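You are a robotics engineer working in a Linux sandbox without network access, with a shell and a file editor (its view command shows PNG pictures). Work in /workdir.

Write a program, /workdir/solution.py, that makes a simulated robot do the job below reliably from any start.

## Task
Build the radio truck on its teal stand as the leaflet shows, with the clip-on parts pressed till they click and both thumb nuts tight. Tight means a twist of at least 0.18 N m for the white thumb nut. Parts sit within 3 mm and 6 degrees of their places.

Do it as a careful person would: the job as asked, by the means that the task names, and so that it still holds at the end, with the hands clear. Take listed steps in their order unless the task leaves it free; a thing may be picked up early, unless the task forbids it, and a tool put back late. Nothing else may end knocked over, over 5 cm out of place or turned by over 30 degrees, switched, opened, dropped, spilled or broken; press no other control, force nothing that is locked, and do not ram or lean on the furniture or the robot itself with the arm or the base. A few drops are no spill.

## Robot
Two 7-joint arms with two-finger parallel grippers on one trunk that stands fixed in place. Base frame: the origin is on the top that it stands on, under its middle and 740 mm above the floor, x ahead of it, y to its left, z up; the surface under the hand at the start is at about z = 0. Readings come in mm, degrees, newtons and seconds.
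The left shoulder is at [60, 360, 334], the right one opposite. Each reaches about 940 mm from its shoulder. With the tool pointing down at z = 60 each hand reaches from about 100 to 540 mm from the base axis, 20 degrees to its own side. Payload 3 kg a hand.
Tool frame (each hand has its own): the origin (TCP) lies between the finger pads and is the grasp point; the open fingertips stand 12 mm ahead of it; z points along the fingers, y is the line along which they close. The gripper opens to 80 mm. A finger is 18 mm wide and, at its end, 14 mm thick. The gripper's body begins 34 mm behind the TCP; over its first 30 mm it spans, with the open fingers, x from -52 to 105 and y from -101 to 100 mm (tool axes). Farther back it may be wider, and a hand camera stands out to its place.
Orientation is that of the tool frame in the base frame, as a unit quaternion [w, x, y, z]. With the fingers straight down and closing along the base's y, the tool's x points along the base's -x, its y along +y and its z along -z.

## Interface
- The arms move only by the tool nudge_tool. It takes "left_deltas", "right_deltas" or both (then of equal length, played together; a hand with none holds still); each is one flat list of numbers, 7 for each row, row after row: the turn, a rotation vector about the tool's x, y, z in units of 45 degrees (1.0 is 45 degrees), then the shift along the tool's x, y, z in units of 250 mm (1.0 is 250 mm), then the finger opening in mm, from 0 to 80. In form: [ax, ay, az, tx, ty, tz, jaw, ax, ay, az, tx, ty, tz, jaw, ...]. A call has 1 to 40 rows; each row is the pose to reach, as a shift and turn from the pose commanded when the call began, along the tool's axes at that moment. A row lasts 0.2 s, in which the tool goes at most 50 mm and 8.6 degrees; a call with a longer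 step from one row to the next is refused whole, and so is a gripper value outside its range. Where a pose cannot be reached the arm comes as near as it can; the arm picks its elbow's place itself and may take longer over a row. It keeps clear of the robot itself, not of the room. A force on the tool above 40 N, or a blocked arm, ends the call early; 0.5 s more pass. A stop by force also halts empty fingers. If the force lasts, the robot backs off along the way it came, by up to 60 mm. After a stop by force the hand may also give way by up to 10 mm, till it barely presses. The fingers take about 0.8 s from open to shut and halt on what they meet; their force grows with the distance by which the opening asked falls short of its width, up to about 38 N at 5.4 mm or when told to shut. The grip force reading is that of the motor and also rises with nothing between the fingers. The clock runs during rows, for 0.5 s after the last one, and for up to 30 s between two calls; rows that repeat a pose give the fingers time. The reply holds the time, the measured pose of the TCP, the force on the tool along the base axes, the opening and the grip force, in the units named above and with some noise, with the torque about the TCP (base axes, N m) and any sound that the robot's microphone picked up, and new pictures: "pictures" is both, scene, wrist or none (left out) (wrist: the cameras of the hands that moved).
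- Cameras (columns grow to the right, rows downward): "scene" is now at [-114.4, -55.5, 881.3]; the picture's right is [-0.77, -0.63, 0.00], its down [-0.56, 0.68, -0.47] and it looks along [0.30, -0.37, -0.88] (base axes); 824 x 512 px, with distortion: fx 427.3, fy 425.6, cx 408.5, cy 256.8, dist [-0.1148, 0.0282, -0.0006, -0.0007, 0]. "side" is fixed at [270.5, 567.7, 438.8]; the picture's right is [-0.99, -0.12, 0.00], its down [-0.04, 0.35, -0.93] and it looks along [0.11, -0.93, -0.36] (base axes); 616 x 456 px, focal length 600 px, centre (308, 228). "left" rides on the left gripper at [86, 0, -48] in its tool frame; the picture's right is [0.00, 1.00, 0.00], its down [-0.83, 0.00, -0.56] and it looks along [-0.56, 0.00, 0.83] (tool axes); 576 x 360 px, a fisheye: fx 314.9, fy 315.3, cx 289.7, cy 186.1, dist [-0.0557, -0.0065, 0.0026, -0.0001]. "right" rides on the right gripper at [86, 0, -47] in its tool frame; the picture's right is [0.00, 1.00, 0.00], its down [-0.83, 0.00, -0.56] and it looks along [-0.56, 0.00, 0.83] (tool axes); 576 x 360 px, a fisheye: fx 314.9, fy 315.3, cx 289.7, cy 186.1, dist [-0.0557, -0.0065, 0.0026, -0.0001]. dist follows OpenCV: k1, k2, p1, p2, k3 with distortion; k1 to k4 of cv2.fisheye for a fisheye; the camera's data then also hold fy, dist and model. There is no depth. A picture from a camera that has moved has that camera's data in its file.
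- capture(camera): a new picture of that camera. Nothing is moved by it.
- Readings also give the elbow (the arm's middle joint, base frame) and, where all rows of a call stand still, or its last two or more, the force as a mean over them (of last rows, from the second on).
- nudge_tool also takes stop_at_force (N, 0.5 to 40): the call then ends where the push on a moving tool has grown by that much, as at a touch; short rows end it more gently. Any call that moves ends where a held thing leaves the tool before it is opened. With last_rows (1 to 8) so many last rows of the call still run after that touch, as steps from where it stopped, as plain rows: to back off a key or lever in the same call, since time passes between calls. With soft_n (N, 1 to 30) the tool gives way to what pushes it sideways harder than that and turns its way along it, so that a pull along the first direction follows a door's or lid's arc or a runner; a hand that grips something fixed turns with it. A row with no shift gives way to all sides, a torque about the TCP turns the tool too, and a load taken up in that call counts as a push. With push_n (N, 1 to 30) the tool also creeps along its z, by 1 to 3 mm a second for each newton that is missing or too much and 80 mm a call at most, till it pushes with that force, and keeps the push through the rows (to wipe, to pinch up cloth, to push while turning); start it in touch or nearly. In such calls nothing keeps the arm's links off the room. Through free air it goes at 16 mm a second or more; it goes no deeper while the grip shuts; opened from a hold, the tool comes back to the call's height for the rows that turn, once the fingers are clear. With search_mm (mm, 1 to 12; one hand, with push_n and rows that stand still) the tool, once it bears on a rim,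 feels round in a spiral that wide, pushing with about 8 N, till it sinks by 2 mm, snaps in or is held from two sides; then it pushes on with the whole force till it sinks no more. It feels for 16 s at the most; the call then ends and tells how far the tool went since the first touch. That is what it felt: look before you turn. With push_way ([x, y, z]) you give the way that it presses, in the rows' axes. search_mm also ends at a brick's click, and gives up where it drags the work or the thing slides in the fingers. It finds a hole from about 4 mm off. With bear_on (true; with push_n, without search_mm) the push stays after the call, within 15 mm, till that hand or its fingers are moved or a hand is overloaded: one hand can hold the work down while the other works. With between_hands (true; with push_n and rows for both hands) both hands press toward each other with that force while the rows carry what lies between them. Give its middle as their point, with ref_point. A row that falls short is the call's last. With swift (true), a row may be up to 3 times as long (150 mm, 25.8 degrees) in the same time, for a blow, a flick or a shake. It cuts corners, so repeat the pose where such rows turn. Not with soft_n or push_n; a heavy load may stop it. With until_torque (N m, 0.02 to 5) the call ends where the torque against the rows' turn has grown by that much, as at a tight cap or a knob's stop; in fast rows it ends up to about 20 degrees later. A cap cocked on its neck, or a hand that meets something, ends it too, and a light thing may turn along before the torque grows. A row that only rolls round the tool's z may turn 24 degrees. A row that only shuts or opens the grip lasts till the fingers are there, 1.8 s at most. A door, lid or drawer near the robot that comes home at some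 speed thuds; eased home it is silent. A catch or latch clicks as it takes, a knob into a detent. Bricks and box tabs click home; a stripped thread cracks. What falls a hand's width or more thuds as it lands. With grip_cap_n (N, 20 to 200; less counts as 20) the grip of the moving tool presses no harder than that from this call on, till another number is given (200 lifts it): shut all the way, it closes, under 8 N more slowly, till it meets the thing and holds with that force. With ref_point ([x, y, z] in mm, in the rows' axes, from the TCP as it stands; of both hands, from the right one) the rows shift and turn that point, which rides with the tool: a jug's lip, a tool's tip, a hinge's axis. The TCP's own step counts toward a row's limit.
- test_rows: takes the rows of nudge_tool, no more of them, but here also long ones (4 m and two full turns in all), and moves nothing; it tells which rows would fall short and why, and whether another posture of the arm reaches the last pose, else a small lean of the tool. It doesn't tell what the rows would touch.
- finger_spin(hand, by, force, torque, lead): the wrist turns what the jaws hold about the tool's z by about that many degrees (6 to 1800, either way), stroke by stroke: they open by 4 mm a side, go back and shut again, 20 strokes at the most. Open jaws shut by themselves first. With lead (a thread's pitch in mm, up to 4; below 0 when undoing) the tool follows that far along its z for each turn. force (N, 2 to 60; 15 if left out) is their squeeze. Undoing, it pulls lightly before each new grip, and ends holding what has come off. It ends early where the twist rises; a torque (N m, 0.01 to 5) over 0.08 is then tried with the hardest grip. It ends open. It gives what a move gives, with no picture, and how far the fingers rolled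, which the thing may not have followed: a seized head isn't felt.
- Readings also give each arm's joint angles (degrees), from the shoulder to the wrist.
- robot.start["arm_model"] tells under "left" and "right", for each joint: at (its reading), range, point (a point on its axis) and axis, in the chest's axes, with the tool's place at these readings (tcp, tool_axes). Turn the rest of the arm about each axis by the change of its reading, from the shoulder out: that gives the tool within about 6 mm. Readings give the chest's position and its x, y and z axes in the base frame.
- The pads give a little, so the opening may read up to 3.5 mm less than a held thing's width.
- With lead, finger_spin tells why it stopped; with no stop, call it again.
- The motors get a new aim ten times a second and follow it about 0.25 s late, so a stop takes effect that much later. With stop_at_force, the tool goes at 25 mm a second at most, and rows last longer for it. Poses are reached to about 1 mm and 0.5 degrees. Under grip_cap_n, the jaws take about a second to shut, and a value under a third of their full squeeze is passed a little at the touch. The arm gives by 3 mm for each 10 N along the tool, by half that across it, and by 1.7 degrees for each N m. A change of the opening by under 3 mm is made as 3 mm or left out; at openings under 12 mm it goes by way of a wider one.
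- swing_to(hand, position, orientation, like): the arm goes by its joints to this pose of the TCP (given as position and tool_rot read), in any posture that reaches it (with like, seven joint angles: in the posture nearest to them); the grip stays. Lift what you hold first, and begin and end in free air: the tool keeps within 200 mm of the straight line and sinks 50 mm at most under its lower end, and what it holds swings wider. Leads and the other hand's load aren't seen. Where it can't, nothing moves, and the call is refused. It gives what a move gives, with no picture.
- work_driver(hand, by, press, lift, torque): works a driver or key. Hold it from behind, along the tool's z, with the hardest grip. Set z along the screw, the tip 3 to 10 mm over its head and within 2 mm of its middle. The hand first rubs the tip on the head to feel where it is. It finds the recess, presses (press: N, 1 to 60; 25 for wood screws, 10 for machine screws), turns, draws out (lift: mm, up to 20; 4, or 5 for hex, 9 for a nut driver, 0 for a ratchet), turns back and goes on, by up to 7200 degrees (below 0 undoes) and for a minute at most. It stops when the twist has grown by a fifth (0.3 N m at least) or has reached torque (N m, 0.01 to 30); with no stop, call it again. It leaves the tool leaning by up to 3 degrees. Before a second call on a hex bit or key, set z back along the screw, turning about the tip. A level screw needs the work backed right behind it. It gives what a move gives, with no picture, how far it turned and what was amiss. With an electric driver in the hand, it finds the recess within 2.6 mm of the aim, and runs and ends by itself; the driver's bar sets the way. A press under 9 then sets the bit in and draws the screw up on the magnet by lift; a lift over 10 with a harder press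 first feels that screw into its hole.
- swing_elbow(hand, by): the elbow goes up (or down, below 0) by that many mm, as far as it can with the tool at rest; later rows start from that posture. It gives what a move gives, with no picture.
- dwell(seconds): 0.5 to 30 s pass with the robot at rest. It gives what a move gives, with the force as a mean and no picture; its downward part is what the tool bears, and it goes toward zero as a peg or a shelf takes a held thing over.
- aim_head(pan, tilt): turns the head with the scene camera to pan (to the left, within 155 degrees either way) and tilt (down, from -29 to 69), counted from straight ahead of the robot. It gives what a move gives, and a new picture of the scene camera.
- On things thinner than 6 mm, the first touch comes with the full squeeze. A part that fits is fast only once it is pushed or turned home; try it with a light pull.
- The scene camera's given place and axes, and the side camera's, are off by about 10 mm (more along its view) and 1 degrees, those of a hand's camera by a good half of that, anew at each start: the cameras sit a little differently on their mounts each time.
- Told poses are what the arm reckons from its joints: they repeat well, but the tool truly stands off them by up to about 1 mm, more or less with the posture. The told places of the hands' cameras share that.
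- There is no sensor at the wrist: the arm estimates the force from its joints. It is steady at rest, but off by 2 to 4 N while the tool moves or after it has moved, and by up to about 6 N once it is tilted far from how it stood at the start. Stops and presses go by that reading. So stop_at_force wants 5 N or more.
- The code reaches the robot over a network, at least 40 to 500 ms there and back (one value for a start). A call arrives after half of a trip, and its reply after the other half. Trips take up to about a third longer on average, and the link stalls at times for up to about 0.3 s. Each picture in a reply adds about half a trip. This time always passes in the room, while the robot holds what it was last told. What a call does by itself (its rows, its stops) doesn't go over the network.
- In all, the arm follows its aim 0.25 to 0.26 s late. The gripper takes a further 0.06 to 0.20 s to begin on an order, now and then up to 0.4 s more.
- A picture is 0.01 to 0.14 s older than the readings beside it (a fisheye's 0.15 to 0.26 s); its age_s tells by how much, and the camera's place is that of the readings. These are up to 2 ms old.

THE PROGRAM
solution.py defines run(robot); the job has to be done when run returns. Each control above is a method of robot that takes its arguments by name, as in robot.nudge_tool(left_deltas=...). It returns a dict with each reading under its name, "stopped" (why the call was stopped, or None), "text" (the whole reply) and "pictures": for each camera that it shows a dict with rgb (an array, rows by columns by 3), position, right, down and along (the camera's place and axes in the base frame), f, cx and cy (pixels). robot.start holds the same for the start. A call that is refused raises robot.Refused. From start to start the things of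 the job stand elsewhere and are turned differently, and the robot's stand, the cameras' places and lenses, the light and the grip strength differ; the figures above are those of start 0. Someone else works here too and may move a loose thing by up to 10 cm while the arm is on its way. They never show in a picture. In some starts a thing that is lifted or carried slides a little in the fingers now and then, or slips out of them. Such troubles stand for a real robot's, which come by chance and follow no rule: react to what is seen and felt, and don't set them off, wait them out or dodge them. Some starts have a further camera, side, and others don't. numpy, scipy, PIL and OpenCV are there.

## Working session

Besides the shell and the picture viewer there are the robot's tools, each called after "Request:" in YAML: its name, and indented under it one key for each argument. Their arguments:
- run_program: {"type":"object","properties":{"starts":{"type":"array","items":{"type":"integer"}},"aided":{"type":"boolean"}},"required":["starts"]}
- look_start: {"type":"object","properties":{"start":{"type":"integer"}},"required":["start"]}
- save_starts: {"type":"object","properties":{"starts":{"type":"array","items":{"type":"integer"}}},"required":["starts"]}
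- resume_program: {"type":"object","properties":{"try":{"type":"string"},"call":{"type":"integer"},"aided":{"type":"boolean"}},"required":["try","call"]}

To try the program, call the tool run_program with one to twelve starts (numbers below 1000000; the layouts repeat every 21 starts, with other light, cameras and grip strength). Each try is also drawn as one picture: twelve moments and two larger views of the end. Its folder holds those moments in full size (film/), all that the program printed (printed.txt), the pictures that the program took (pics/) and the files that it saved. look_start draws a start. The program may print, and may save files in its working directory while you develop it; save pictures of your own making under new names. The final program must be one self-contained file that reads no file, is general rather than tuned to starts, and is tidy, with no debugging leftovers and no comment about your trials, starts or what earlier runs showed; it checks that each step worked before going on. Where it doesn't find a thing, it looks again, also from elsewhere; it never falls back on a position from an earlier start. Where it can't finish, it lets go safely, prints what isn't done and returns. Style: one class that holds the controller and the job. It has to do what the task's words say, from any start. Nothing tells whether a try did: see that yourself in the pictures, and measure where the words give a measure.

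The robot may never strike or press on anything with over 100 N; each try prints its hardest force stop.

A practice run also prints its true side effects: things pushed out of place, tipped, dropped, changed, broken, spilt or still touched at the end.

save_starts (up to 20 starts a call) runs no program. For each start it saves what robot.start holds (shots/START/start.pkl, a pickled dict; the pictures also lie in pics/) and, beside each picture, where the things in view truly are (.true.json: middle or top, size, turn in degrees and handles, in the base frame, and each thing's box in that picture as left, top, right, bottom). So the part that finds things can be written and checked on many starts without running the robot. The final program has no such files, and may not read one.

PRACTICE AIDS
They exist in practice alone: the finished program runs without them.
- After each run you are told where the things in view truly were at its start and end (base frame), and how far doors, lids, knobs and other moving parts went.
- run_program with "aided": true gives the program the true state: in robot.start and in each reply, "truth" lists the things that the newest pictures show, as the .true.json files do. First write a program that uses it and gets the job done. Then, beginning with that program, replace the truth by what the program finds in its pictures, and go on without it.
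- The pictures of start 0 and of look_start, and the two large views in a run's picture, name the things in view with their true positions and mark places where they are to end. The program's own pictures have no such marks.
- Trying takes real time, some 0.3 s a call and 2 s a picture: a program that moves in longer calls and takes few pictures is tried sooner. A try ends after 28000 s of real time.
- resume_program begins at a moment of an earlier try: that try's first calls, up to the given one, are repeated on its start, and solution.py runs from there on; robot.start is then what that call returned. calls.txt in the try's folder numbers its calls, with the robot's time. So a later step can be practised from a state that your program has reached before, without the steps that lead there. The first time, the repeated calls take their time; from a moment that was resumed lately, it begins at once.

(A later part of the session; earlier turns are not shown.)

```bash
cd /workdir; cat src/35_detect.py src/20_parts.py
```

```text
# ---------------------------------------------------------------- finding parts on the table

CELL = 1.5
LEVELS = np.array([0, 4, 8, 12, 16, 21, 27, 33, 41, 49, 55])
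BINS, RIM = 12, 90
# Logarithms of red over green, blue over green and brightness over the table's, then how far each may stray.
PAINTS = {"black": (0.02, 0, -1.0, 0.12, 0.15, 0.45), "grey": (0, 0.04, -0.45, 0.1, 0.1, 0.35),
          "metal": (0, 0.02, 0, 0.1, 0.1, 0.5), "white": (0.04, -0.05, 0.3, 0.1, 0.1, 0.35),
          "red": (1.0, -0.08, -0.25, 0.45, 0.25, 0.7), "green": (-0.6, -0.45, -0.35, 0.35, 0.3, 0.7),
          "blue": (-0.3, 0.45, -0.35, 0.25, 0.3, 0.7), "yellow": (0.23, -1.0, -0.3, 0.17, 0.6, 0.8),
          "orange": (0.6, -0.65, -0.4, 0.3, 0.45, 0.7), "amber": (0.5, -1.0, -0.2, 0.25, 0.55, 0.7),
          "brass": (0.17, -0.35, -0.3, 0.14, 0.3, 0.6), "teal": (-0.7, 0, -0.2, 0.45, 0.15, 0.7)}
GLINT = BINS + len(PAINTS)
# Large and plainly coloured parts are found first, so that small grey ones are not mistaken for bits of them.
FINDING_ORDER = ("body", "chassis", "cab", "geared axle", "plain axle", "spare wheel", "roll bar", "battery", "receiver",
                 "seat", "nut", "aerial", "beacon", "bumper", "bull bar", "motor", "exhaust")
UNSTEADY = ("roll bar", "bull bar", "exhaust")


def hues(colours):
    red, green, blue = np.moveaxis(colours, -1, 0)
    return np.log(np.stack([red / green, blue / green, (red + green + blue) / 3], -1))


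def likeness(features, paints):
    return 1 / (1 + (((features - paints[..., :3]) / paints[..., 3:]) ** 2).sum(-1) ** 2)


def paint_support(views, shape, frame, others=()):
    """How well the pictures show each of the shape's paints where it should be (0 to 1)."""
    spots, marks = apply(frame, shape.spots), []
    for view in views:
        shown = np.flatnonzero(in_picture(view, project(view, spots)))
        for blocker in [(shape, frame), *view.blockers, *others]:
            shown = shown[~hidden(*blocker, spots[shown], view.frame[:3, 3])]
        if len(shown):
            features = hues((sample(view.smooth, project(view, spots[shown])) + 2) / view.grey)
            paints = np.array(list(PAINTS.values()))[shape.paints[shown]] * [1, 1, 1, 1.2, 1.2, 2]
            marks += zip(shape.paints[shown], likeness(features, paints))
    paints, values = np.reshape(marks, (-1, 2)).T
    counts = np.bincount(paints.astype(int))
    weights = np.minimum(counts, 8) / np.maximum(counts, 1)
    return float(weights[paints.astype(int)] @ values / max(1, weights @ counts))


def merit_of(views, shape, frame, others):
    return support(views, shape, frame, others)[0] + 0.5 * paint_support(views, shape, frame, others)


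def make_map(views, low, high):
    """Stacks the views into colours and level edges of the space over a patch of the table."""
    grid = np.mgrid[low[0]:high[0]:CELL, low[1]:high[1]:CELL].transpose(1, 2, 0)
    sums = np.zeros((len(LEVELS),) + grid.shape[:2] + (6,), np.float32)
    for view in views:
        eye = view.frame[:3, 3]
        coarse = np.dstack([grid[::4, ::4], np.full(grid[::4, ::4].shape[:2], 10)])
        distance, pixels = norm(coarse - eye, axis=2), project(view, coarse)
        weight = in_picture(view, pixels, 8) * np.clip(3 * eye[2] / distance - 1.6, 0, 1) * (250 / np.maximum(distance, 200))
        for shape, frame in view.blockers:
            weight[weight > 0] *= ~hidden(shape, frame, coarse[weight > 0], eye)
        weight = cv2.blur(cv2.erode(weight.astype(np.float32), np.ones((3, 3))), (3, 3))
        if weight.sum() < 10:
            continue
        left, top, width, height = cv2.boundingRect((weight > 0).astype(np.uint8))
        inner = np.s_[top:top + height, left:left + width]
        fine = np.mgrid[0:4 * height - 3, 0:4 * width - 3][::-1].transpose(1, 2, 0) / 4
        weight = sample(weight[inner], fine)[..., None]
        for level, height in enumerate(LEVELS):
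            pixels = sample(project(view, coarse[inner] + [0, 0, height - 10]).astype(np.float32), fine)
            image = sample(view.smooth, pixels) * (100 / view.grey)
            layer = np.dstack([image, edge_field(image), np.ones_like(weight)]) * weight * in_picture(view, pixels)[..., None]
            sums[level, 4 * top:4 * top + len(fine), 4 * left:4 * left + fine.shape[1]] += layer
    weights = sums[..., 5:]
    colours = (sums[..., :3] + 1) / (weights + 0.01) + 2
    ground = cv2.resize(colours[0].mean(2), None, fx=0.25, fy=0.25, interpolation=cv2.INTER_AREA)
    ground = cv2.medianBlur(np.clip(ground, 0, 255).astype(np.uint8), 7)
    ground = cv2.blur(cv2.morphologyEx(ground, cv2.MORPH_CLOSE, np.ones((13, 13))), (5, 5))
    colours /= cv2.resize(ground, grid.shape[1::-1])[..., None] + np.float32(1)
    return Record(low=np.array(low[:2], float), grid=grid, colours=colours, edges=sums[..., 3:5] / (weights + 0.3),
                  seen=weights[2, ..., 0])


def evidence(chart):
    """Per level, how well each cell bears out an edge of each direction and each paint (0 to 100), with a rim round it."""
    angles = 2 * np.pi * np.arange(BINS) / BINS
    stack = np.zeros((len(LEVELS), GLINT + 1) + tuple(np.add(chart.seen.shape, 2 * RIM)), np.int8)
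    for layers, colours, edges in zip(stack[..., RIM:-RIM, RIM:-RIM], chart.colours, chart.edges):
        edges = cv2.GaussianBlur(edges, (0, 0), 0.7)
        for layer, angle in zip(layers, angles):
            layer[:] = 100 * (edges[..., 1] * np.sin(angle) - edges[..., 0] * np.cos(angle))
        features = hues(colours)
        for layer, paint in zip(layers[BINS:], PAINTS.values()):
            layer[:] = 100 * likeness(features, np.float32(paint))
        ridge = features[..., 2] - cv2.GaussianBlur(features[..., 2], (0, 0), 4)
        layers[GLINT] = np.clip(ridge * 8, -1, 1.2) * layers[BINS + list(PAINTS).index("metal")]
        layers[BINS + list(PAINTS).index("metal")] *= abs(features[..., 2]) > 0.09
    return stack


def offsets(stack, points, layers):
    """Places in the flattened stack of points given from the chart's corner."""
    cells = (points[:, :2] / CELL).round().astype(int) + RIM
    return np.array([abs(points[:, 2:] - LEVELS).argmin(1), layers, *cells.T]).T @ stack.strides


def scan(stack, cells, template, turns):
    """For each cell, a template's best score over the given turns, and that turn."""
    scores, flat = [], stack.ravel()
    for angle in turns:
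        frame = turn("z", angle)
        bins = ((template.angles + angle) * BINS / 180).round().astype(int) % BINS
        edges, spots = offsets(stack, apply(frame, template.edges), bins), offsets(stack, apply(frame, template.spots), template.paints)
        scores.append(flat[cells + edges[:, None]].mean(0) + 0.4 * flat[cells + spots[:, None]].mean(0))
    return np.max(scores, 0) / 100, np.array(turns)[np.argmax(scores, 0)]


def proposals(chart, stack, busy, shape, templates, count):
    """The best scoring frames of a shape by each of the templates, among the busy cells of the chart."""
    paint, size = BINS + np.bincount(shape.paints).argmax(), int(shape.radius / CELL / 1.5) | 1
    share = cv2.blur(stack[1:8, paint, RIM:-RIM, RIM:-RIM].max(0).astype(np.float32), (size, size))
    busy = busy & (cv2.dilate(share, np.ones((size, size))) > 15)
    cells, places, found = np.argwhere(busy) @ stack.strides[2:], chart.grid[busy], []
    for template in templates if len(cells) else ():
        scores, turns = scan(stack, cells, template, template.turns)
        for _ in range(count):
            best = scores.argmax()
            found.append((scores[best], shift(*places[best]) @ turn("z", turns[best]) @ template.pose))
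            scores[norm(places - places[best], axis=1) < 7] = -1
    return sorted(found, key=lambda each: -each[0])


def footprint(chart, shape, frame, margin):
    mask = np.zeros(chart.seen.shape, np.uint8)
    cells = ((apply(frame, shape.skin)[:, :2] - chart.low) / CELL).round().astype(int)
    mask[tuple(cells[((cells >= 0) & (cells < mask.shape)).all(1)].T)] = 1
    return cv2.distanceTransform(1 - mask, cv2.DIST_L2, 3) <= margin / CELL


def overlap(shape, frame, others):
    """The largest share of a shape that lies well inside one of the others."""
    points = apply(frame, shape.skin[::3])
    return max([(depths(other, apply(inv(place), points)).min(1) < -1.5).mean() for other, place in others
                if norm(apply(place, other.middle) - apply(frame, shape.middle)) < other.radius + shape.radius] + [0])


def settle(views, shape, frame, others):
    """Fits a resting shape to the pictures; where it leans on one of the others, it may be raised and tilted."""
    middle = shift(*apply(frame, shape.middle))
    members = [(shape, inv(middle) @ frame)]
    flat = shift(z=-apply(frame, shape.corners)[:, 2].min()) @ frame
    leans = overlap(shape, shift(z=-2) @ flat, others) > 0 or abs(flat[2, 3] - frame[2, 3]) > 2
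    spread = (3, 3, 3, 5, 5, 4) if leans else (3, 3, 0.5, 0.4, 0.4, 4)
    return fit(views, members, middle, spread, others=others) @ members[0][1]


def pin_down(views, shape, frame, others, span, loyalty=0):
    """The best fit of a resting shape near the frame, either way round; turning it round costs the loyalty."""
    middle = shift(*apply(frame, shape.middle))
    others = [(other, place) for other, place in others
              if norm(apply(place, other.middle) - middle[:3, 3]) < other.radius + shape.radius + 70]
    upright = shape.symmetries[:, :3, :3] @ frame[2, :3] @ frame[2, :3] > 0.98
    step = min(6, 150 / shape.radius)
    turns = [(0,)] if upright.sum() > 2 else [(angle - step, angle, angle + step) for angle in (0, 180)[:3 - upright.sum()]]
    options = [frame] + [search(views, shape, frame, span, np.outer(each, (0, 0, 1)), others) for each in turns]
    options = [settle(views, shape, option, others) for option in options]
    return max(options, key=lambda option: merit_of(views, shape, option, others) - loyalty * apart(option, frame)[1] / 180)


def find_near(views, shape, seat, others):
    """The frame of a part that should be on its seat but may be askew, and the merit of that fit."""
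    turns = np.mgrid[-2:3, -2:3, -1:2].reshape(3, -1).T * min(12, 400 / shape.radius) @ seat[:3, :3].T
    options = [seat] + [search(views[-1:], shape, seat, 9, each, others) for each in (turns, [(0, 0, 180)])]
    options = [fit(views, [(shape, np.eye(4))], option, (2, 2, 2, 2, 2, 3), others=others) for option in options]
    merits = [merit_of(views, shape, option, others) + 0.08 * (option is options[0]) for option in options]
    return options[np.argmax(merits)], max(merits)


def find_parts(chart, views, kit, kinds, others, allowed, tumbled, least=0.62):
    """Yields (kind, frame, merit) for those of the kinds that the chart shows, given the (shape, frame) pairs known.

    Unless they may have tumbled, parts that stand firmly are only sought the right way up."""
    stack, others = evidence(chart), list(others)
    strength = cv2.dilate(cv2.blur(norm(chart.edges[1:7], axis=3).max(0), (5, 5)), np.ones((17, 17)))
    busy = allowed & (chart.seen > 0.1) & ((strength > 0.25) | (norm(hues(chart.colours[3]), axis=2) > 0.3))
    busy[1::2], busy[:, 1::2] = False, False
    for shape, frame in others:
        if shape is not kit["stand"]:
            busy &= ~footprint(chart, shape, frame, 3)
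    for kind in sorted(kinds, key=FINDING_ORDER.index):
        shape, options = kit[kind], []
        templates = [each for each in shape.templates
                     if tumbled or each.pose[2, 2] > (-0.5 if kind in UNSTEADY else 0.99)]
        for score, frame in proposals(chart, stack, busy, shape, templates, 6)[:10]:
            near = best_views(views, apply(frame, shape.middle), 6)
            if near and score > 0.3:
                frame = settle(near, shape, frame, others)
                if overlap(shape, frame, others) < 0.03:
                    options.append((merit_of(near, shape, frame, others) + 0.6 * score, frame))
        merit, frame = max(options, key=lambda each: each[0], default=(0, None))
        if merit > least:
            frame = pin_down(best_views(views, apply(frame, shape.middle), 8), shape, frame, others, shape.radius / 6)
            others.append((shape, frame))
            busy &= ~footprint(chart, shape, frame, 6)
            stack[:, :, RIM:-RIM, RIM:-RIM] *= ~footprint(chart, shape, frame, 2)
            yield kind, frame, merit


def long_lines(chart, axis, length):
    """Where the chart has a long straight edge on the table whose normal is the given axis."""
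    strength = np.maximum(chart.edges[0, ..., 0] * (2 * axis - 1), 0)
    strength = cv2.dilate(strength, np.ones((3, 1) if axis == 0 else (1, 3)))
    size = int(length / CELL) | 1
    return cv2.blur(strength, (size, 1) if axis == 0 else (1, size))


def find_wall(chart, nearest):
    """The y of the crease between the table and the wall on the right, or None."""
    ys = chart.grid[0, :, 1]
    seen = chart.seen > 0.3
    profile = (long_lines(chart, 1, 10) * seen).sum(0) / (seen.sum(0) + 60) * (ys < nearest)
    return ys[profile > 0.6 * profile.max()].max() + 3 if profile.max() > 0.25 else None


def find_easels(chart, nearest):
    """The foot's x and the span in y of each leaflet."""
    feature = np.log(chart.colours[0, ..., 0] / chart.colours[0, ..., 2])
    paper = cv2.blur(((feature > 0.07) & (feature < 0.35)).astype(np.float32), (21, 5))
    feet = (long_lines(chart, 0, 30) > 0.25) & (np.roll(paper, -5, 0) > 0.45) & (chart.grid[..., 0] > nearest)
    feet = cv2.morphologyEx(feet.astype(np.uint8), cv2.MORPH_CLOSE, np.ones((1, 41)))
    count, labels = cv2.connectedComponents(feet)
    found = []
    for label in range(1, count):
        xs, ys = chart.grid[labels == label].T
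        ends = ys.min() - 4, ys.max() + (4 if ys.max() < chart.grid[0, -1, 1] - 30 else 600)
        if np.ptp(ys) > (200 if ends[1] - ends[0] < 600 else 30):
            found.append((np.percentile(xs, 5), *ends))
    return found


def resting_poses(shape, symmetries):
    """The frames in which the shape rests on a table, with its middle over the origin; upright comes first."""
    points = shape.middle + np.mgrid[-11:12, -11:12, -11:12].reshape(3, -1).T * np.ptp(shape.corners, axis=0) / 23
    shape.centre = points[depths(shape, points).min(1) < 0].mean(0)
    planes = np.unique(ConvexHull(shape.corners).equations.round(4) + 0.0, axis=0)
    heights = -(planes[:, :3] @ shape.centre + planes[:, 3])
    feet = shape.centre + planes[:, :3] * heights[:, None]
    stable = (feet @ planes[:, :3].T + planes[:, 3]).max(1) < 0.02
    downs = []
    for down in sorted(planes[stable, :3], key=lambda way: round(way[2], 2) + abs(way[1]) / 10):
        if all((symmetries[:, :3, :3] @ down @ known).max() < 0.96 for known in downs):
            downs.append(unit(down * (abs(down) > 0.03)))
    poses = []
    for down in downs:
        axis = np.cross(down, [0, 0, -1]) if abs(down[2]) < 0.9999 else np.array([0, 1, 0])
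        pose = twist(np.r_[0, 0, 0, unit(axis) * np.degrees(np.arccos(np.clip(-down[2], -1, 1)))])
        poses.append(shift(*-apply(pose, shape.middle)[:2], -apply(pose, shape.corners)[:, 2].min()) @ pose)
    return poses


def make_template(shape, pose, dice):
    """The level edges and painted spots that a resting shape shows from above, and the turns that tell it apart."""
    eyes = [np.array([x, y, 300.0]) for x, y in ((0, 0), (150, 40), (-40, 150), (-150, -40), (40, -150))]
    points, tangents = map(np.vstack, zip(*(outline(shape, pose, eye) for eye in eyes)))
    level = dice.choice(np.flatnonzero((abs(tangents[:, 2]) < 0.6) & (points[:, 2] < LEVELS[-1] + 4)), 110)
    spots = apply(pose, shape.spots)
    shown = np.flatnonzero((sum(~hidden(shape, pose, spots, eye) for eye in eyes) >= 3) & (spots[:, 2] < LEVELS[-1] + 4))
    shown = shown[np.linspace(0, len(shown) - 1, 40).astype(int)]
    alike = (shape.symmetries[:, :3, :3] @ pose[2, :3] @ pose[2, :3] > 0.999).sum()
    span = norm(points[:, :2], axis=1).max()
    return Record(pose=pose, edges=points[level], angles=np.degrees(np.arctan2(tangents[level, 0], -tangents[level, 1])),
                  spots=spots[shown], paints=BINS + shape.paints[shown],
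                  turns=np.arange(0, 360 / alike, min(15, 190 / span)))


def make_kit():
    """The shape of each kind of part, with its symmetries and a template for each resting pose."""
    kit, dice = {}, np.random.default_rng(0)
    for kind, solids in SOLIDS.items():
        shape = kit[kind] = make_shape(solids)
        shape.symmetries = SYMMETRIES[kind]
        inside = depths(shape, shape.skin)
        colours = shape.colours[np.where(inside < 0.01, np.arange(len(solids)), -1).argmax(1)]
        groups = [dice.permutation(np.flatnonzero(colours == paint)) for paint in PAINTS]
        groups = [group[:int(6 * len(group) ** 0.5)] for group in groups]
        shape.spots, shape.paints = shape.skin[np.concatenate(groups)], np.repeat(range(len(PAINTS)), list(map(len, groups)))
        poses = [pose for pose in resting_poses(shape, shape.symmetries) if apply(pose, shape.centre)[2] < 45]
        shape.templates = [make_template(shape, pose, dice) for pose in poses if kind != "stand"]
    for template in kit["exhaust"].templates:
        template.spots = apply(template.pose, np.linspace((0, 0, 3), (0, 0, 40), 20))
        template.paints = np.full(20, GLINT)
    return kit


def best_views(views, point, count):
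    """The nearest views that have the point well inside their picture and in plain sight."""
    shown = [view for view in views if in_picture(view, project(view, point), 12)
             and not any(hidden(*blocker, point[None], view.frame[:3, 3])[0] for blocker in view.blockers)]
    return sorted(shown, key=lambda view: norm(view.frame[:3, 3] - point))[:count]

# ---------------------------------------------------------------- the kit (x to the truck's front, z up)

BOTH = (-1, 1)


def stud(x, y, z):
    return peg(x, y, z, z + 3.6, 2.9, "stud")


def hoop(x, y, z0, z1, radius, colour):
    """Two legs and a top bar with rounded corners."""
    solids = [rod((x, 4 - y, z1), (x, y - 4, z1), radius, colour)]
    for s in BOTH:
        solids += [peg(x, s * y, z0, z1 - 4, radius, colour),
                   rod((x, s * (y + 0.2), z1 - 4.8), (x, s * (y - 4.8), z1 + 0.2), radius, colour)]
    return solids


def sockets(y):
    return [peg(0, s * y, -0.1, 1, 3.1, "hole") for s in BOTH]


def stand_solids():
    return ([box(-59.7, 59.7, -39.8, 39.8, 0, 5.6, "teal"), box(-41.7, 41.7, -18.8, 18.8, 5.6, 33, "teal"),
             peg(-25, 0, 33, 39.8, 4.9, "metal"), peg(25, 0, 33, 39.8, 2.9, "metal")]
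            + [peg(s * 53, t * 33, 5.6, 6.6, 2.7, "metal") for s in BOTH for t in BOTH])


def chassis_solids():
    solids = [box(-117.9, 117.9, -25.9, 25.9, 0, 8, "grey"), peg(-25, 0, -0.1, 8.1, 5.3, "hole"),
              peg(25, 0, -0.1, 8.1, 3.3, "hole")]
    for s in BOTH:
        solids += [peg(s * 90, 0, 8, 64.5, 2.9, "metal"), stud(-57.6, s * 7, 8), stud(37, s * 9, 8),
                   box(-60, 60, s * 23.1, s * 25.9, 8, 12, "grey"), box(-36, 16.5, s * 14.3, s * 17, 8, 13, "grey"),
                   box(s * 23.8 - 9.7, s * 26.3 - 9.7, -17, 17, 8, 13, "grey")]
        for t in BOTH:
            solids += [stud(s * 110, t * 12, 8)]
            solids += [box(s * 72 + u * 3.4, s * 72 + u * 12, t * 23.1, t * 25.9, 8, 27.8, "grey") for u in BOTH]
    return solids


def body_solids():
    solids = [box(-115.6, 113.4, -27.7, 27.7, 5, 13.8, "red"), box(-30.8, 32.8, -23.6, 23.6, 13.8, 15.5, "black"),
              box(41, 113.4, -27.7, 27.7, 13.8, 31, "red"), peg(-90, 0, 0, 13.9, 3.6, "hole"),
              peg(90, 0, 0, 31.1, 3.6, "hole")]
    for s in BOTH:
        solids += [stud(-48, s * 12, 13.8), stud(-9.6, s * 9, 15.5), stud(53.2, s * 16, 31)]
    return solids


def axle_solids(geared):
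    solids = [disc(-27, 27, 0, 3, "metal")] + [disc(14.4, 19.2, 0, 8.5, "orange")] * geared
    for s in BOTH:
        solids += [disc(s * 35, s * 51.2, 0, 27.6, "black"), disc(s * 32.1, s * 35, 0, 23.9, "black", 27.6),
                   disc(s * 51.2, s * 54, 0, 27.6, "black", 23.9), disc(s * 31.8, s * 54.3, 0, 16.9, "yellow"),
                   disc(s * 26.8, s * 32, 0, 3.2, "yellow", 9.2)]
    return solids


SOLIDS = {
    "stand": stand_solids(),
    "chassis": chassis_solids(),
    "motor": [box(-8.8, 8.8, -13, 13, 0, 4.8, "metal"), disc(-7.8, 11.6, 11.2, 8.4, "metal"),
              disc(-12.8, -7.8, 11.2, 8.4, "blue"), disc(12.4, 19.6, 11.2, 5.4, "brass")],
    "battery": [box(-22.6, 22.6, -13.1, 13.1, 0.4, 16.2, "green")],
    "receiver": [box(-10.8, 10.8, -15.8, 15.8, 0, 16, "blue")]
                + [box(-7.2, 7.2, y - 1.1, y + 1.1, 15, 16.2, "hole") for y in (-9, -3, 3, 9)] + sockets(9),
    "geared axle": axle_solids(True),
    "plain axle": axle_solids(False),
    "bumper": [box(-8, 8, -26, 26, 0, 12, "black"), box(-16.3, -8, -28.8, 28.8, 0, 12.6, "black")]
              + [box(-16.7, -15, s * 15.7, s * 26.3, 2.5, 9, "red") for s in BOTH] + sockets(12),
    "bull bar": [box(-8, 8, -25.9, 25.9, 0, 8, "metal"), box(8, 16.8, -28.6, 28.6, 0, 12.5, "metal")]
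                + hoop(12.8, 17.1, 12.5, 35.3, 2.5, "metal") + sockets(12),
    "body": body_solids(),
    "spare wheel": [peg(0, 0, 3, 15, 26.8, "black"), peg(0, 0, 0, 3, 24, "black", 26.8),
                    peg(0, 0, 15, 17.9, 26.8, "black", 24), peg(0, 0, -0.1, 18.1, 16.4, "yellow"),
                    peg(0, 0, -0.2, 18.2, 3.6, "hole")],
    "nut": [peg(0, 0, 0, 13.6, 12.9, "white"), peg(0, 0, -0.1, 13.7, 4.9, "brass"), peg(0, 0, -0.2, 13.8, 3.1, "hole")],
    "roll bar": [box(-8.8, 8.8, -26.8, 26.8, 0, 7.9, "black")] + hoop(0, 22, 7.9, 55, 3.3, "black") + sockets(12),
    "seat": [box(-12.9, 12.9, -16.9, 16.9, 0, 11.6, "yellow"),
             slab([(-12.5, 11.6), (-5, 11.6), (-8.8, 32), (-14.9, 32)], -16.6, 16.6, "yellow")] + sockets(9),
    "exhaust": [peg(0, 0, 0, 26.4, 7, "metal"), peg(0, 0, 26.4, 28.8, 7, "metal", 4.1), peg(0, 0, 28.8, 41.9, 4.1, "metal"),
                peg(0, 0, -0.1, 1, 3.1, "hole")],
    "aerial": [peg(0, 0, 0, 17.4, 6.9, "orange"), peg(0, 0, 17.4, 82.6, 1.3, "orange"), peg(0, 0, 82.6, 91.2, 2.9, "orange")],
    "cab": [slab([(-34.7, 0), (34.7, 0), (34.7, 22.5), (23.2, 48.3), (-34.7, 48.3)], -26.8, 26.8, "red")]
           + [stud(0, s * 15.8, 48.3) for s in BOTH],
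    "beacon": [peg(0, 0, 0, 12, 7.3, "amber"), peg(0, 0, 12, 15.4, 7.3, "amber", 6)],
}


def spins(axis, count):
    return np.array([turn(axis, 360 * index / count) for index in range(count)])


def flipped(frames, flip):
    return np.concatenate([frames, frames @ flip])


SYMMETRIES = dict.fromkeys(SOLIDS, spins("z", 1))
SYMMETRIES.update(dict.fromkeys(("battery", "receiver", "roll bar"), spins("z", 2)))
SYMMETRIES.update(dict.fromkeys(("exhaust", "aerial", "beacon"), spins("z", 24)))
SYMMETRIES.update({kind: flipped(spins("z", 24), shift(z=height) @ turn("y", 180))
                   for kind, height in (("spare wheel", 17.9), ("nut", 13.6))})
SYMMETRIES.update({"geared axle": spins("y", 24), "plain axle": flipped(spins("y", 24), turn("z", 180))})


def hand_solids(opening):
    """The fingers, the gripper's body and its camera in the tool frame."""
    solids = []
    for s in BOTH:
        y0, y1 = s * opening / 2, s * (opening / 2 + 14)
        knuckle = box(-11, 11, y0 + s * 2, y1 + s * 12, -36, -22, "")[0]
        solids += [box(-9, 9, y0, y1, -6, 12, "finger"), (np.vstack([box(-9, 9, y0, y1, -6, -5, "")[0], knuckle]), "finger")]
    return solids + [slab([(-19, -33), (19, -33), (32, -62), (32, -110), (-32, -110), (-32, -62)], -103, 103, "palm"),
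                     box(-53, -28, -16, 16, -83, -41, "palm"), peg(0, 0, -260, -100, 52, "palm"),
                     slab([(71, -64), (92, -44), (113, -65), (92, -85)], -17, 17, "camera"),
                     rod((28, 0, -93), (78, 0, -71), 9, "camera")]


# The edges of a finger's dark pad that the hand's camera sees, in the tool frame with the fingers shut.
PAD_EDGES = np.array([[(8.8, 9.5, -3), (8.8, 9.5, 9)], [(7.3, 9.05, -4.3), (-3, 8.75, -4.4)], [(8.8, 2.3, 10.7), (8.8, 8.3, 10.7)]])


def mount_solids(foot=89):
    """The fixed parts of the robot: the feet of the arms, of this radius, and the head's mast with its clamp."""
    solids = [box(-80, 105, -34, 34, 70, 115, ""), peg(10, 0, 0, 70, 48, ""), box(0, 85, -27, 27, 0, 12, ""),
              rod((-30, 0, 100), (-170, 0, 860), 40, ""),
              peg(-140, 0, 820, 980, 90, "")]
    for s in BOTH:
        solids += [peg(60, s * 360, 0, 155, foot, ""), peg(60, s * 360, 0, 35, foot + 14, ""),
                   peg(60, s * 360, 140, 290, 62, ""), slab([(-100, 0), (60, 0), (60, 140), (-100, 70)], s * 265, s * 455, "")]
    return solids


def backdrop_solids(feet, back):
    """Leaflets that lean back from their feet (x, and the span in y), with their props, and the wall at x = back."""
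    return ([slab([(x, 0), (x + 165, 268), (x + 400, 268), (x + 400, 0)], y0, y1, "") for x, y0, y1 in feet]
            + [box(back, back + 900, -2000, 2000, 0, 2000, "")])


# In the leaflet's order: each part, what it goes on, and where on that.
STEPS = (("chassis", "stand", (0, 0, 34)), ("motor", "chassis", (-57.6, 0, 8)), ("battery", "chassis", (-9.7, 0, 8)),
         ("receiver", "chassis", (37, 0, 8)), ("geared axle", "chassis", (-72, 0, 19)), ("plain axle", "chassis", (72, 0, 19)),
         ("bumper", "chassis", (-110, 0, 8)), ("bull bar", "chassis", (110, 0, 8)), ("body", "chassis", (0, 0, 22.6)),
         ("spare wheel", "body", (-90, 0, 13.8)), ("nut", "chassis", (-90, 0, 54.3)), ("nut", "chassis", (90, 0, 53.6)),
         ("roll bar", "body", (-48, 0, 14.2)), ("seat", "body", (-9.6, 0, 17)), ("exhaust", "body", (53.2, -16, 31.3)),
         ("aerial", "body", (53.2, 16, 31.3)), ("cab", "body", (1, 0, 13.8)), ("beacon", "cab", (0, -15.8, 48.5)),
         ("beacon", "cab", (0, 15.8, 48.5)))
CLIPPED = ("motor", "receiver", "bumper", "bull bar", "roll bar", "seat", "exhaust", "aerial", "cab", "beacon")
# How high a part stands over its seat while it rests on top of the studs.
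STUD = 3.7
# The pitch of the posts' thread, and how far above its seat a nut begins on it.
PITCH, THREAD = 1.0, 6.0
# How far above its seat a part first meets what it goes on; studs stand 4 mm high.
ENTRIES = {"chassis": 7, "battery": 6, "geared axle": 12, "plain axle": 12, "body": 42, "spare wheel": 28, "nut": 11}
# Parts that hide their seat from the hand's camera.
HIDING = ("chassis", "body", "spare wheel", "nut", "cab")
# Parts far out on the chassis, which tips off its stand unless its other end is held down while they are pressed.
OUTBOARD = ("motor", "bumper", "bull bar")
# Parts that would fall off if they were let go before they click.
OVERHANGING = ("bull bar",)
```

```bash
cd /workdir; cat src/50_robot.py
```

```text
# ---------------------------------------------------------------- the controller and the job

PARK = np.array([0.0, -15, 0, 60, 0, 90, 0])
FLOOR = 90
EFFORT = np.array([1, 1, 0.8, 0.7, 0.4, 0.4, 0.25])


class TruckBuilder:
    def __init__(self, robot):
        self.robot, self.state, self.sounds = robot, dict(robot.start), []
        self.dice = np.random.default_rng(0)
        self.kit = make_kit()
        self.mounts, self.screens = make_hull(mount_solids()), make_hull(mount_solids(66))
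        self.holds = {kind: make_holds(self.kit[kind], pinches) for kind, pinches in PINCHES.items()}
        self.parts, self.stand, self.failures = [], None, []
        self.set_room(-500, [(480, -1500, 1500)], 2000)
        self.arms = [self.make_arm(name) for name in ("left", "right")]

    def make_arm(self, name):
        chain = make_chain(self.robot.start, name)
        arm = Record(name=name, chain=chain, balls=arm_balls(chain), jaw=80.0, correction=np.eye(4), load=None,
                     top=0, slant=np.zeros(2))
        arm.aim = self.tool(arm)
        arm.camera = inv(arm.aim) @ make_view(self.robot.start["pictures"][name], np.eye(4)).told
        return arm

    # ------------------------------------------------------------ single calls

    def call(self, control, **arguments):
        """Works a control. Raises InterruptedError if a held part has left the fingers."""
        reply = getattr(self.robot, control)(**arguments)
        self.state.update(reply)
        self.sounds += [line for line in reply["text"].splitlines() if line.startswith("heard")]
        for arm in self.arms:
            if arm.load and min(self.state[arm.name + "_gripper_width"], self.state[arm.name + "_grasp_force"]) < 1.2:
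                part, arm.load, arm.aim = arm.load, None, self.tool(arm)
                part.frame, part.state = arm.aim @ inv(part.grip), "lost"
                raise InterruptedError(f"The {part.kind} slipped out of the fingers.")
        return reply

    def clicks(self):
        return sum("snap" in sound or "click" in sound for sound in self.sounds)

    def tool(self, arm):
        frame = shift(*self.state[arm.name + "_position"])
        frame[:3, :3] = Rotation.from_quat(np.roll(self.state[arm.name + "_tool_rot"], -1)).as_matrix()
        return frame

    def joints(self, arm):
        return np.array(self.state[arm.name + "_joint angles"], float)

    def other(self, arm):
        return self.arms[arm is self.arms[0]]

    def play(self, ways, pictures="none", **options):
        """Plays a list of tool frames for each (arm, frames) pair, all in one call."""
        for arm, frames in ways:
            steps = [untwist(inv(arm.aim) @ frame) for frame in frames]
            options[arm.name + "_deltas"] = [float(v) for step in steps for v in (*step[3:] / 45, *step[:3] / 250, arm.jaw)]
        reply = self.call("nudge_tool", pictures=pictures, **options)
        for arm, frames in ways:
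            arm.aim = self.tool(arm) if reply["stopped"] else frames[-1]
        return reply

    def glide(self, arm, goal, pace=40, rest=0, **options):
        """Moves the tool straight to the goal through free air, by at most pace a row. Tells whether it got there."""
        for _ in range(4):
            distance, angle = apart(arm.aim, goal)
            count = int(max(distance / pace, angle / 7.5)) + 1
            frames = list(between(arm.aim, goal, np.arange(1, count + 1) / count)) + [goal] * rest
            if self.play([(arm, frames[:40])], **options)["stopped"] or count <= 40:
                break
        return self.arrived(arm, goal)

    def arrived(self, arm, goal):
        distance, angle = apart(self.tool(arm), goal)
        if distance < 3 and angle < 2:
            return True
        arm.aim = self.tool(arm)
        return False

    def set_jaw(self, arm, opening):
        arm.jaw = float(np.clip(opening, 0, 80))
        self.play([(arm, [arm.aim] * 2)])
        return self.state[arm.name + "_gripper_width"]

    def look(self, arm):
        picture = self.play([(arm, [arm.aim] * 2)], pictures="wrist")["pictures"][arm.name]
        view = make_view(picture, arm.correction)
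        view.tool, view.opening = self.tool(arm), self.state[arm.name + "_gripper_width"]
        view.blockers = [(self.screens, np.eye(4))]
        for each in self.arms:
            solids = hand_solids(self.state[each.name + "_gripper_width"])
            hand = make_hull(solids[:5] if each is arm else solids)
            hand.planes[:, 3] -= 1.5
            view.blockers.append((hand, self.tool(each)))
        return view

    # ------------------------------------------------------------ travel

    def things(self, *without):
        """The (shape, frame) pairs of the stand and of the parts that lie about or are fitted."""
        return [(part.shape, part.frame) for part in self.parts + [self.stand]
                if part and part.state in ("loose", "fitted") and not any(part is each for each in without)]

    def gauge(self, arm, load=None, low=False, neighbour=None):
        """A function that gives, for postures, the arm's room to the surroundings and to the robot itself.

        load is a (shape, frame in the tool) pair. With low, the hand may come near the table and the parts."""
        balls, other = arm.balls, self.other(arm)
        if load:
            centres, radii = cover(apply(arm.chain.tool @ load[1], load[0].skin))
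            balls = Record(link=np.r_[balls.link, np.full(len(radii), 7)], centre=np.vstack([balls.centre, centres]),
                           radius=np.r_[balls.radius, radii])
        fixed = ball_centres(other.chain, other.balls, self.joints(other) if neighbour is None else neighbour)[0]
        outer, inner, far = balls.link >= 2, balls.link <= 2, balls.link >= 5
        high = outer & ((balls.link < 6) | (balls.radius > 45)) if low else outer
        tree = cKDTree(np.vstack([apply(frame, shape.skin[::5]) for shape, frame in self.things()] + [[0, 0, -1000]]))

        def measure(joints):
            centres = ball_centres(arm.chain, balls, joints)
            flat, size = centres.reshape(-1, 3), centres.shape[:2]
            room = np.minimum(depths(self.easel, flat).min(1), flat[:, 1] - self.wall).reshape(size) - balls.radius
            parts = tree.query(centres[:, high], distance_upper_bound=90)[0]
            ground = np.minimum(parts - 8, centres[:, high, 2] - (20 if low else FLOOR)) - balls.radius[high]
            body = np.minimum((cdist(flat, fixed) - other.balls.radius - 10).min(1).reshape(size),
                              depths(self.mounts, flat).min(1).reshape(size) + np.where(high, 0, 30))
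            own = norm(centres[:, far, None] - centres[:, None, inner], axis=3) - balls.radius[inner]
            return (np.minimum(room[:, high].min(1), ground.min(1)),
                    np.minimum((body - balls.radius)[:, outer].min(1), (own.min(2) - balls.radius[far]).min(1)))

        return measure

    def route(self, arm, goal, measure):
        """Postures that lead from the present one to the goal along clear straight lines, or None."""
        start, limits = self.joints(arm), arm.chain.limits
        ends = np.array([start, goal])
        slack, wanted = np.minimum(*measure(ends)) - 3, 18 if arm.load else 10

        def clear(one, other):
            shares = np.linspace(0, 1, int(abs((other - one) * EFFORT).max() / 2) + 3)[:, None]
            line = one + shares * (other - one)
            away = abs((line[:, None] - ends) * EFFORT).max(2)
            return (np.minimum(*measure(line)) > np.minimum((slack + 0.6 * away).min(1), wanted)).all()

        if clear(start, goal):
            return [goal]
        shares = self.dice.dirichlet([0.5, 0.5, 0.25], 240)
        spread = self.dice.normal(size=(240, 7)) * self.dice.uniform(2, 22, (240, 1)) / np.sqrt(EFFORT)
        nodes = np.clip(shares @ [start, goal, PARK] + spread, limits[:, 0] + 8, limits[:, 1] - 8)
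        nodes = np.vstack([ends, nodes[np.minimum(*measure(nodes)) > wanted + 10]])
        costs, checked = cdist(nodes * EFFORT, nodes * EFFORT) + 8, set()
        costs[0, 1] = 0
        for _ in range(400):
            before = dijkstra(costs, indices=0, return_predecessors=True)[1]
            if before[1] < 0:
                break
            path = [1]
            while path[0]:
                path.insert(0, before[path[0]])
            for leg in zip(path, path[1:]):
                if leg not in checked and not clear(*nodes[list(leg)]):
                    costs[leg] = 0
                    break
                checked.add(leg)
            else:
                return list(nodes[path[1:]])
        return None

    def hop(self, arm, posture, roomy):
        """Goes to a near posture: by the joints where there is room, else by rows along the same way."""
        start, goal = self.joints(arm), tool_of(arm.chain, posture)[0]
        if roomy:
            try:
                self.call("swing_to", hand=arm.name, position=goal[:3, 3].tolist(), like=posture.tolist(),
                          orientation=np.roll(Rotation.from_matrix(goal[:3, :3]).as_quat(), 1).tolist())
                arm.aim = goal
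                return self.arrived(arm, goal)
            except self.robot.Refused:
                pass
        frames = tool_of(arm.chain, start + np.linspace(0, 1, 300)[:, None] * (posture - start))
        frames[0] = arm.aim
        sizes = np.cumsum([max(np.divide(apart(*pair), (30, 6))) for pair in zip(frames, frames[1:])])
        chosen = list(frames[1:][np.diff(sizes.astype(int), prepend=0) > 0]) + [goal]
        for first in range(0, len(chosen), 20):
            if self.play([(arm, chosen[first:first + 20])])["stopped"]:
                break
        return self.arrived(arm, goal)

    def retreat(self, arm):
        """Lifts the hand back to the height from which it came down."""
        for most, pace in ((13, 6), (400, 40)):
            climb = min(most, arm.top - arm.aim[2, 3])
            if climb > 2:
                self.glide(arm, shift(*climb * arm.slant, climb) @ arm.aim, pace)

    def travel(self, arm, posture):
        """Takes the arm, with what it holds, to the posture clear of everything. Tells whether it got there."""
        self.retreat(arm)
        arm.top, arm.slant = 0, np.zeros(2)
        measure = self.gauge(arm, arm.load and (arm.load.shape, inv(arm.load.grip)))
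        for _ in range(3):
            way = self.route(arm, posture, measure)
            if way is None:
                return False
            stops = []
            for one, other in zip([self.joints(arm)] + way, way):
                count = int(abs((other - one) * EFFORT).max() / 48) + 1
                stops += [one + (other - one) * (index + 1) / count for index in range(count)]
            for stop in stops:
                line = np.linspace(self.joints(arm), stop, 8)
                if not self.hop(arm, stop, measure(line)[1].min() > 35) or abs(self.joints(arm) - stop).max() > 25:
                    break
            else:
                return True
        return apart(self.tool(arm), tool_of(arm.chain, posture)[0])[0] < 3

    def hover(self, arm, way):
        """Brings the arm, with the other one out of its way, to where a planned way down begins."""
        self.park(self.other(arm))
        return self.hover_beside(arm, way)

    def hover_beside(self, arm, way):
        if not self.travel(arm, way.hover):
            return self.shun(arm, way)
        arm.top, arm.slant = arm.aim[2, 3], way.slant
        return True

    def shun(self, arm, way):
        """Notes that a way down has failed, so that later plans prefer another."""
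        self.failures.append((arm, way.goal))
        return False

    def park(self, arm):
        return abs(self.joints(arm) - PARK).max() < 5 or self.travel(arm, PARK)

    def postures(self, arm, goals, measure, styles=STYLES):
        """For each goal and style a posture, and what it costs (inf if it does not reach the goal freely)."""
        goals = np.reshape(goals, (-1, 4, 4))
        seeds = seed_postures(arm.chain, goals, styles)
        joints, miss = solve(arm.chain, np.repeat(goals, len(styles), 0), seeds, seeds, margin=5)
        room, robot = measure(joints)
        edge = np.minimum(joints - arm.chain.limits[:, 0], arm.chain.limits[:, 1] - joints).min(1)
        costs = (abs(joints[:, 2]) / 100 + (joints[:, 4] / 220) ** 2 + np.maximum(0, 1 - edge / 15) + np.maximum(0, 1 - room / 30)
                 + 1.5 * np.maximum(0, 1 - robot / 60))
        costs = np.where((miss < 0.5) & (room > 8) & (robot > 12), costs, np.inf)
        return joints.reshape(len(goals), -1, 7), costs.reshape(len(goals), -1)

    def best_postures(self, arm, goals, styles):
        joints, costs = self.postures(arm, goals, self.gauge(arm), styles)
        return joints[np.arange(len(joints)), costs.argmin(1)], costs.min(1)

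    # ------------------------------------------------------------ looking round

    def viewpoint(self, arm, target, distance, yaw, tilt):
        """The tool frame at which the hand's camera looks at the target."""
        frame = turn("z", yaw) @ DOWN @ turn("y", tilt)
        return shift(*(target - apply(frame @ arm.camera, [0, 0, distance]))) @ frame

    def find_stand(self):
        """Places the stand roughly by the head's camera, and the wall and the leaflet by the stand."""
        picture = self.state["pictures"]["scene"]
        for pan in (0, -40, 40, -20, None):
            blob = teal_blob(picture["rgb"])
            if len(blob) > 400:
                way, eye = head_ray(picture, blob.mean(0)), np.array(picture["position"])
                place = eye + way * (15 - eye[2]) / way[2]
                self.set_stand(shift(*place[:2]) @ turn("z", -90))
                return True
            if pan is not None:
                for arm in self.arms:
                    self.park(arm)
                picture = self.call("aim_head", pan=pan, tilt=60)["pictures"]["scene"]
        return False

    def set_stand(self, frame):
        self.stand = Record(kind="stand", shape=self.kit["stand"], frame=frame, state="fitted")
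        self.set_room(min(frame[1, 3] - 490, -505), [(frame[0, 3] + 170, -1500, 1500)], frame[1, 3] + 365)

    def set_room(self, wall, feet, border):
        """Sets the y of the wall, the feet of the leaflets and the y from which on the table belongs to other work."""
        backdrop = backdrop_solids(feet, (self.stand.frame[0, 3] if self.stand else 275) + 425)
        self.wall, self.border, self.easel = wall, border, make_hull(backdrop)
        self.fixtures = make_hull(mount_solids() + backdrop + [box(-900, 1500, wall - 900, wall, 0, 390, ""),
                                                               box(150, 1500, border, border + 900, 0, 30, "")])

    def calibrate(self, arm):
        """Finds how the hand's camera sits, and where the stand is, from pictures of the stand taken from all round."""
        self.park(self.other(arm))
        views, shape = [], self.stand.shape
        for distance in (235, 275, 315):
            target = self.stand.frame[:3, 3] + [0, 0, 15]
            goals = np.array([self.viewpoint(arm, target, distance, yaw, tilt) @ shift(y=self.dice.choice(BOTH) * distance / 4)
                              for yaw in range(0, 360, 30) for tilt in (-5, 12, 30)])
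            joints, costs = self.best_postures(arm, goals, STYLES[:3])
            chosen = []
            while len(chosen) < 6 and np.isfinite(costs).any():
                novelty = [min([apart(goal, goals[i])[1] for i in chosen] + [120]) for goal in goals]
                chosen.append(np.argmin(costs - np.array(novelty) / 25))
                costs[chosen[-1]] = np.inf
            for index in sorted(chosen, key=lambda i: joints[i, 6]):
                self.set_jaw(arm, (80, 50, 20)[len(views) % 3])
                if self.travel(arm, joints[index]):
                    views += [view for view in [self.look(arm)] if len(teal_blob(view.rgb)) > 1500]
            if len(views) >= 4:
                arm.correction, frame = find_mount(views, shape)
                self.note("mount", arm.name, untwist(arm.correction), frame[:3, 3], support(views, shape, frame))
                if support(views, shape, frame)[0] > 0.3:
                    self.set_stand(frame)
                    return views
        return []

    def survey(self, arm, cells, wanted, distance):
        """Takes the pictures that best give each cell of the table its wanted number of views, and counts them off."""
        low, high = cells.min(0), cells.max(0)
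        targets = [np.r_[self.dice.uniform(low[:2], high[:2]), 0] for _ in range(70)]
        goals = np.array([self.viewpoint(arm, target, distance, yaw + self.dice.uniform(-30, 30), self.dice.uniform(8, 36))
                          for target in targets for yaw in (0, 90, 180, 270)])
        self.park(self.other(arm))
        joints, costs = self.best_postures(arm, goals, STYLES[:1])
        goals, joints = goals[costs < 1.2], joints[costs < 1.2]
        view, shares = make_view(self.robot.start["pictures"][arm.name], np.eye(4)), []
        for goal in goals:
            view.frame = goal @ arm.camera
            eye, pixels = view.frame[:3, 3], project(view, cells)
            shown = in_picture(view, pixels, 25) & (pixels[:, 1] < 290) & ~hidden(self.screens, np.eye(4), cells, eye)
            shares.append(shown * np.clip(4.2 - 3 * norm(cells - eye, axis=1) / distance, 0, 1))
        shares, chosen, views = np.reshape(shares, (len(goals), len(cells))), [], []
        while len(goals) and len(chosen) < 14:
            gains = np.minimum(shares, np.maximum(wanted, 0)).sum(1)
            if gains.max() < max(1, 0.012 * len(cells)):
                break
            chosen.append(gains.argmax())
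            wanted -= shares[chosen[-1]]
            shares[norm((goals @ arm.camera - goals[chosen[-1]] @ arm.camera)[:, :3, 3], axis=1) < 0.22 * distance] = 0
        while chosen:
            index = min(chosen, key=lambda i: norm((joints[i] - self.joints(arm)) * EFFORT))
            chosen.remove(index)
            if self.travel(arm, joints[index]):
                views.append(self.look(arm))
        return views

    def table_cells(self, low, high):
        cells = np.mgrid[low[0]:high[0]:30, low[1]:high[1]:30, 5:6].reshape(3, -1).T.astype(float)
        free = (depths(self.screens, cells).min(1) > 15) & (depths(self.easel, cells).min(1) > -90)
        return cells[free & (cells[:, 0] > -20) & (cells[:, 1] > self.wall - 70)]

    def look_round(self):
        """Calibrates both hands' cameras and takes pictures of the whole work area."""
        views = []
        for arm in self.arms:
            views += self.calibrate(arm)
            x, y = self.stand.frame[:2, 3]
            if arm is self.arms[0]:
                cells = self.table_cells((-10, y - 560), (x + 300, y + 430))
                wanted = np.full(len(cells), 2.6)
                near = norm(cells[:, :2] - arm.chain.points[0, :2], axis=1) < 820
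                share = wanted * near
                views += self.survey(arm, cells, share, 340)
                wanted = share + wanted * ~near
            else:
                views += self.survey(arm, cells, wanted, 340)
        return views
```

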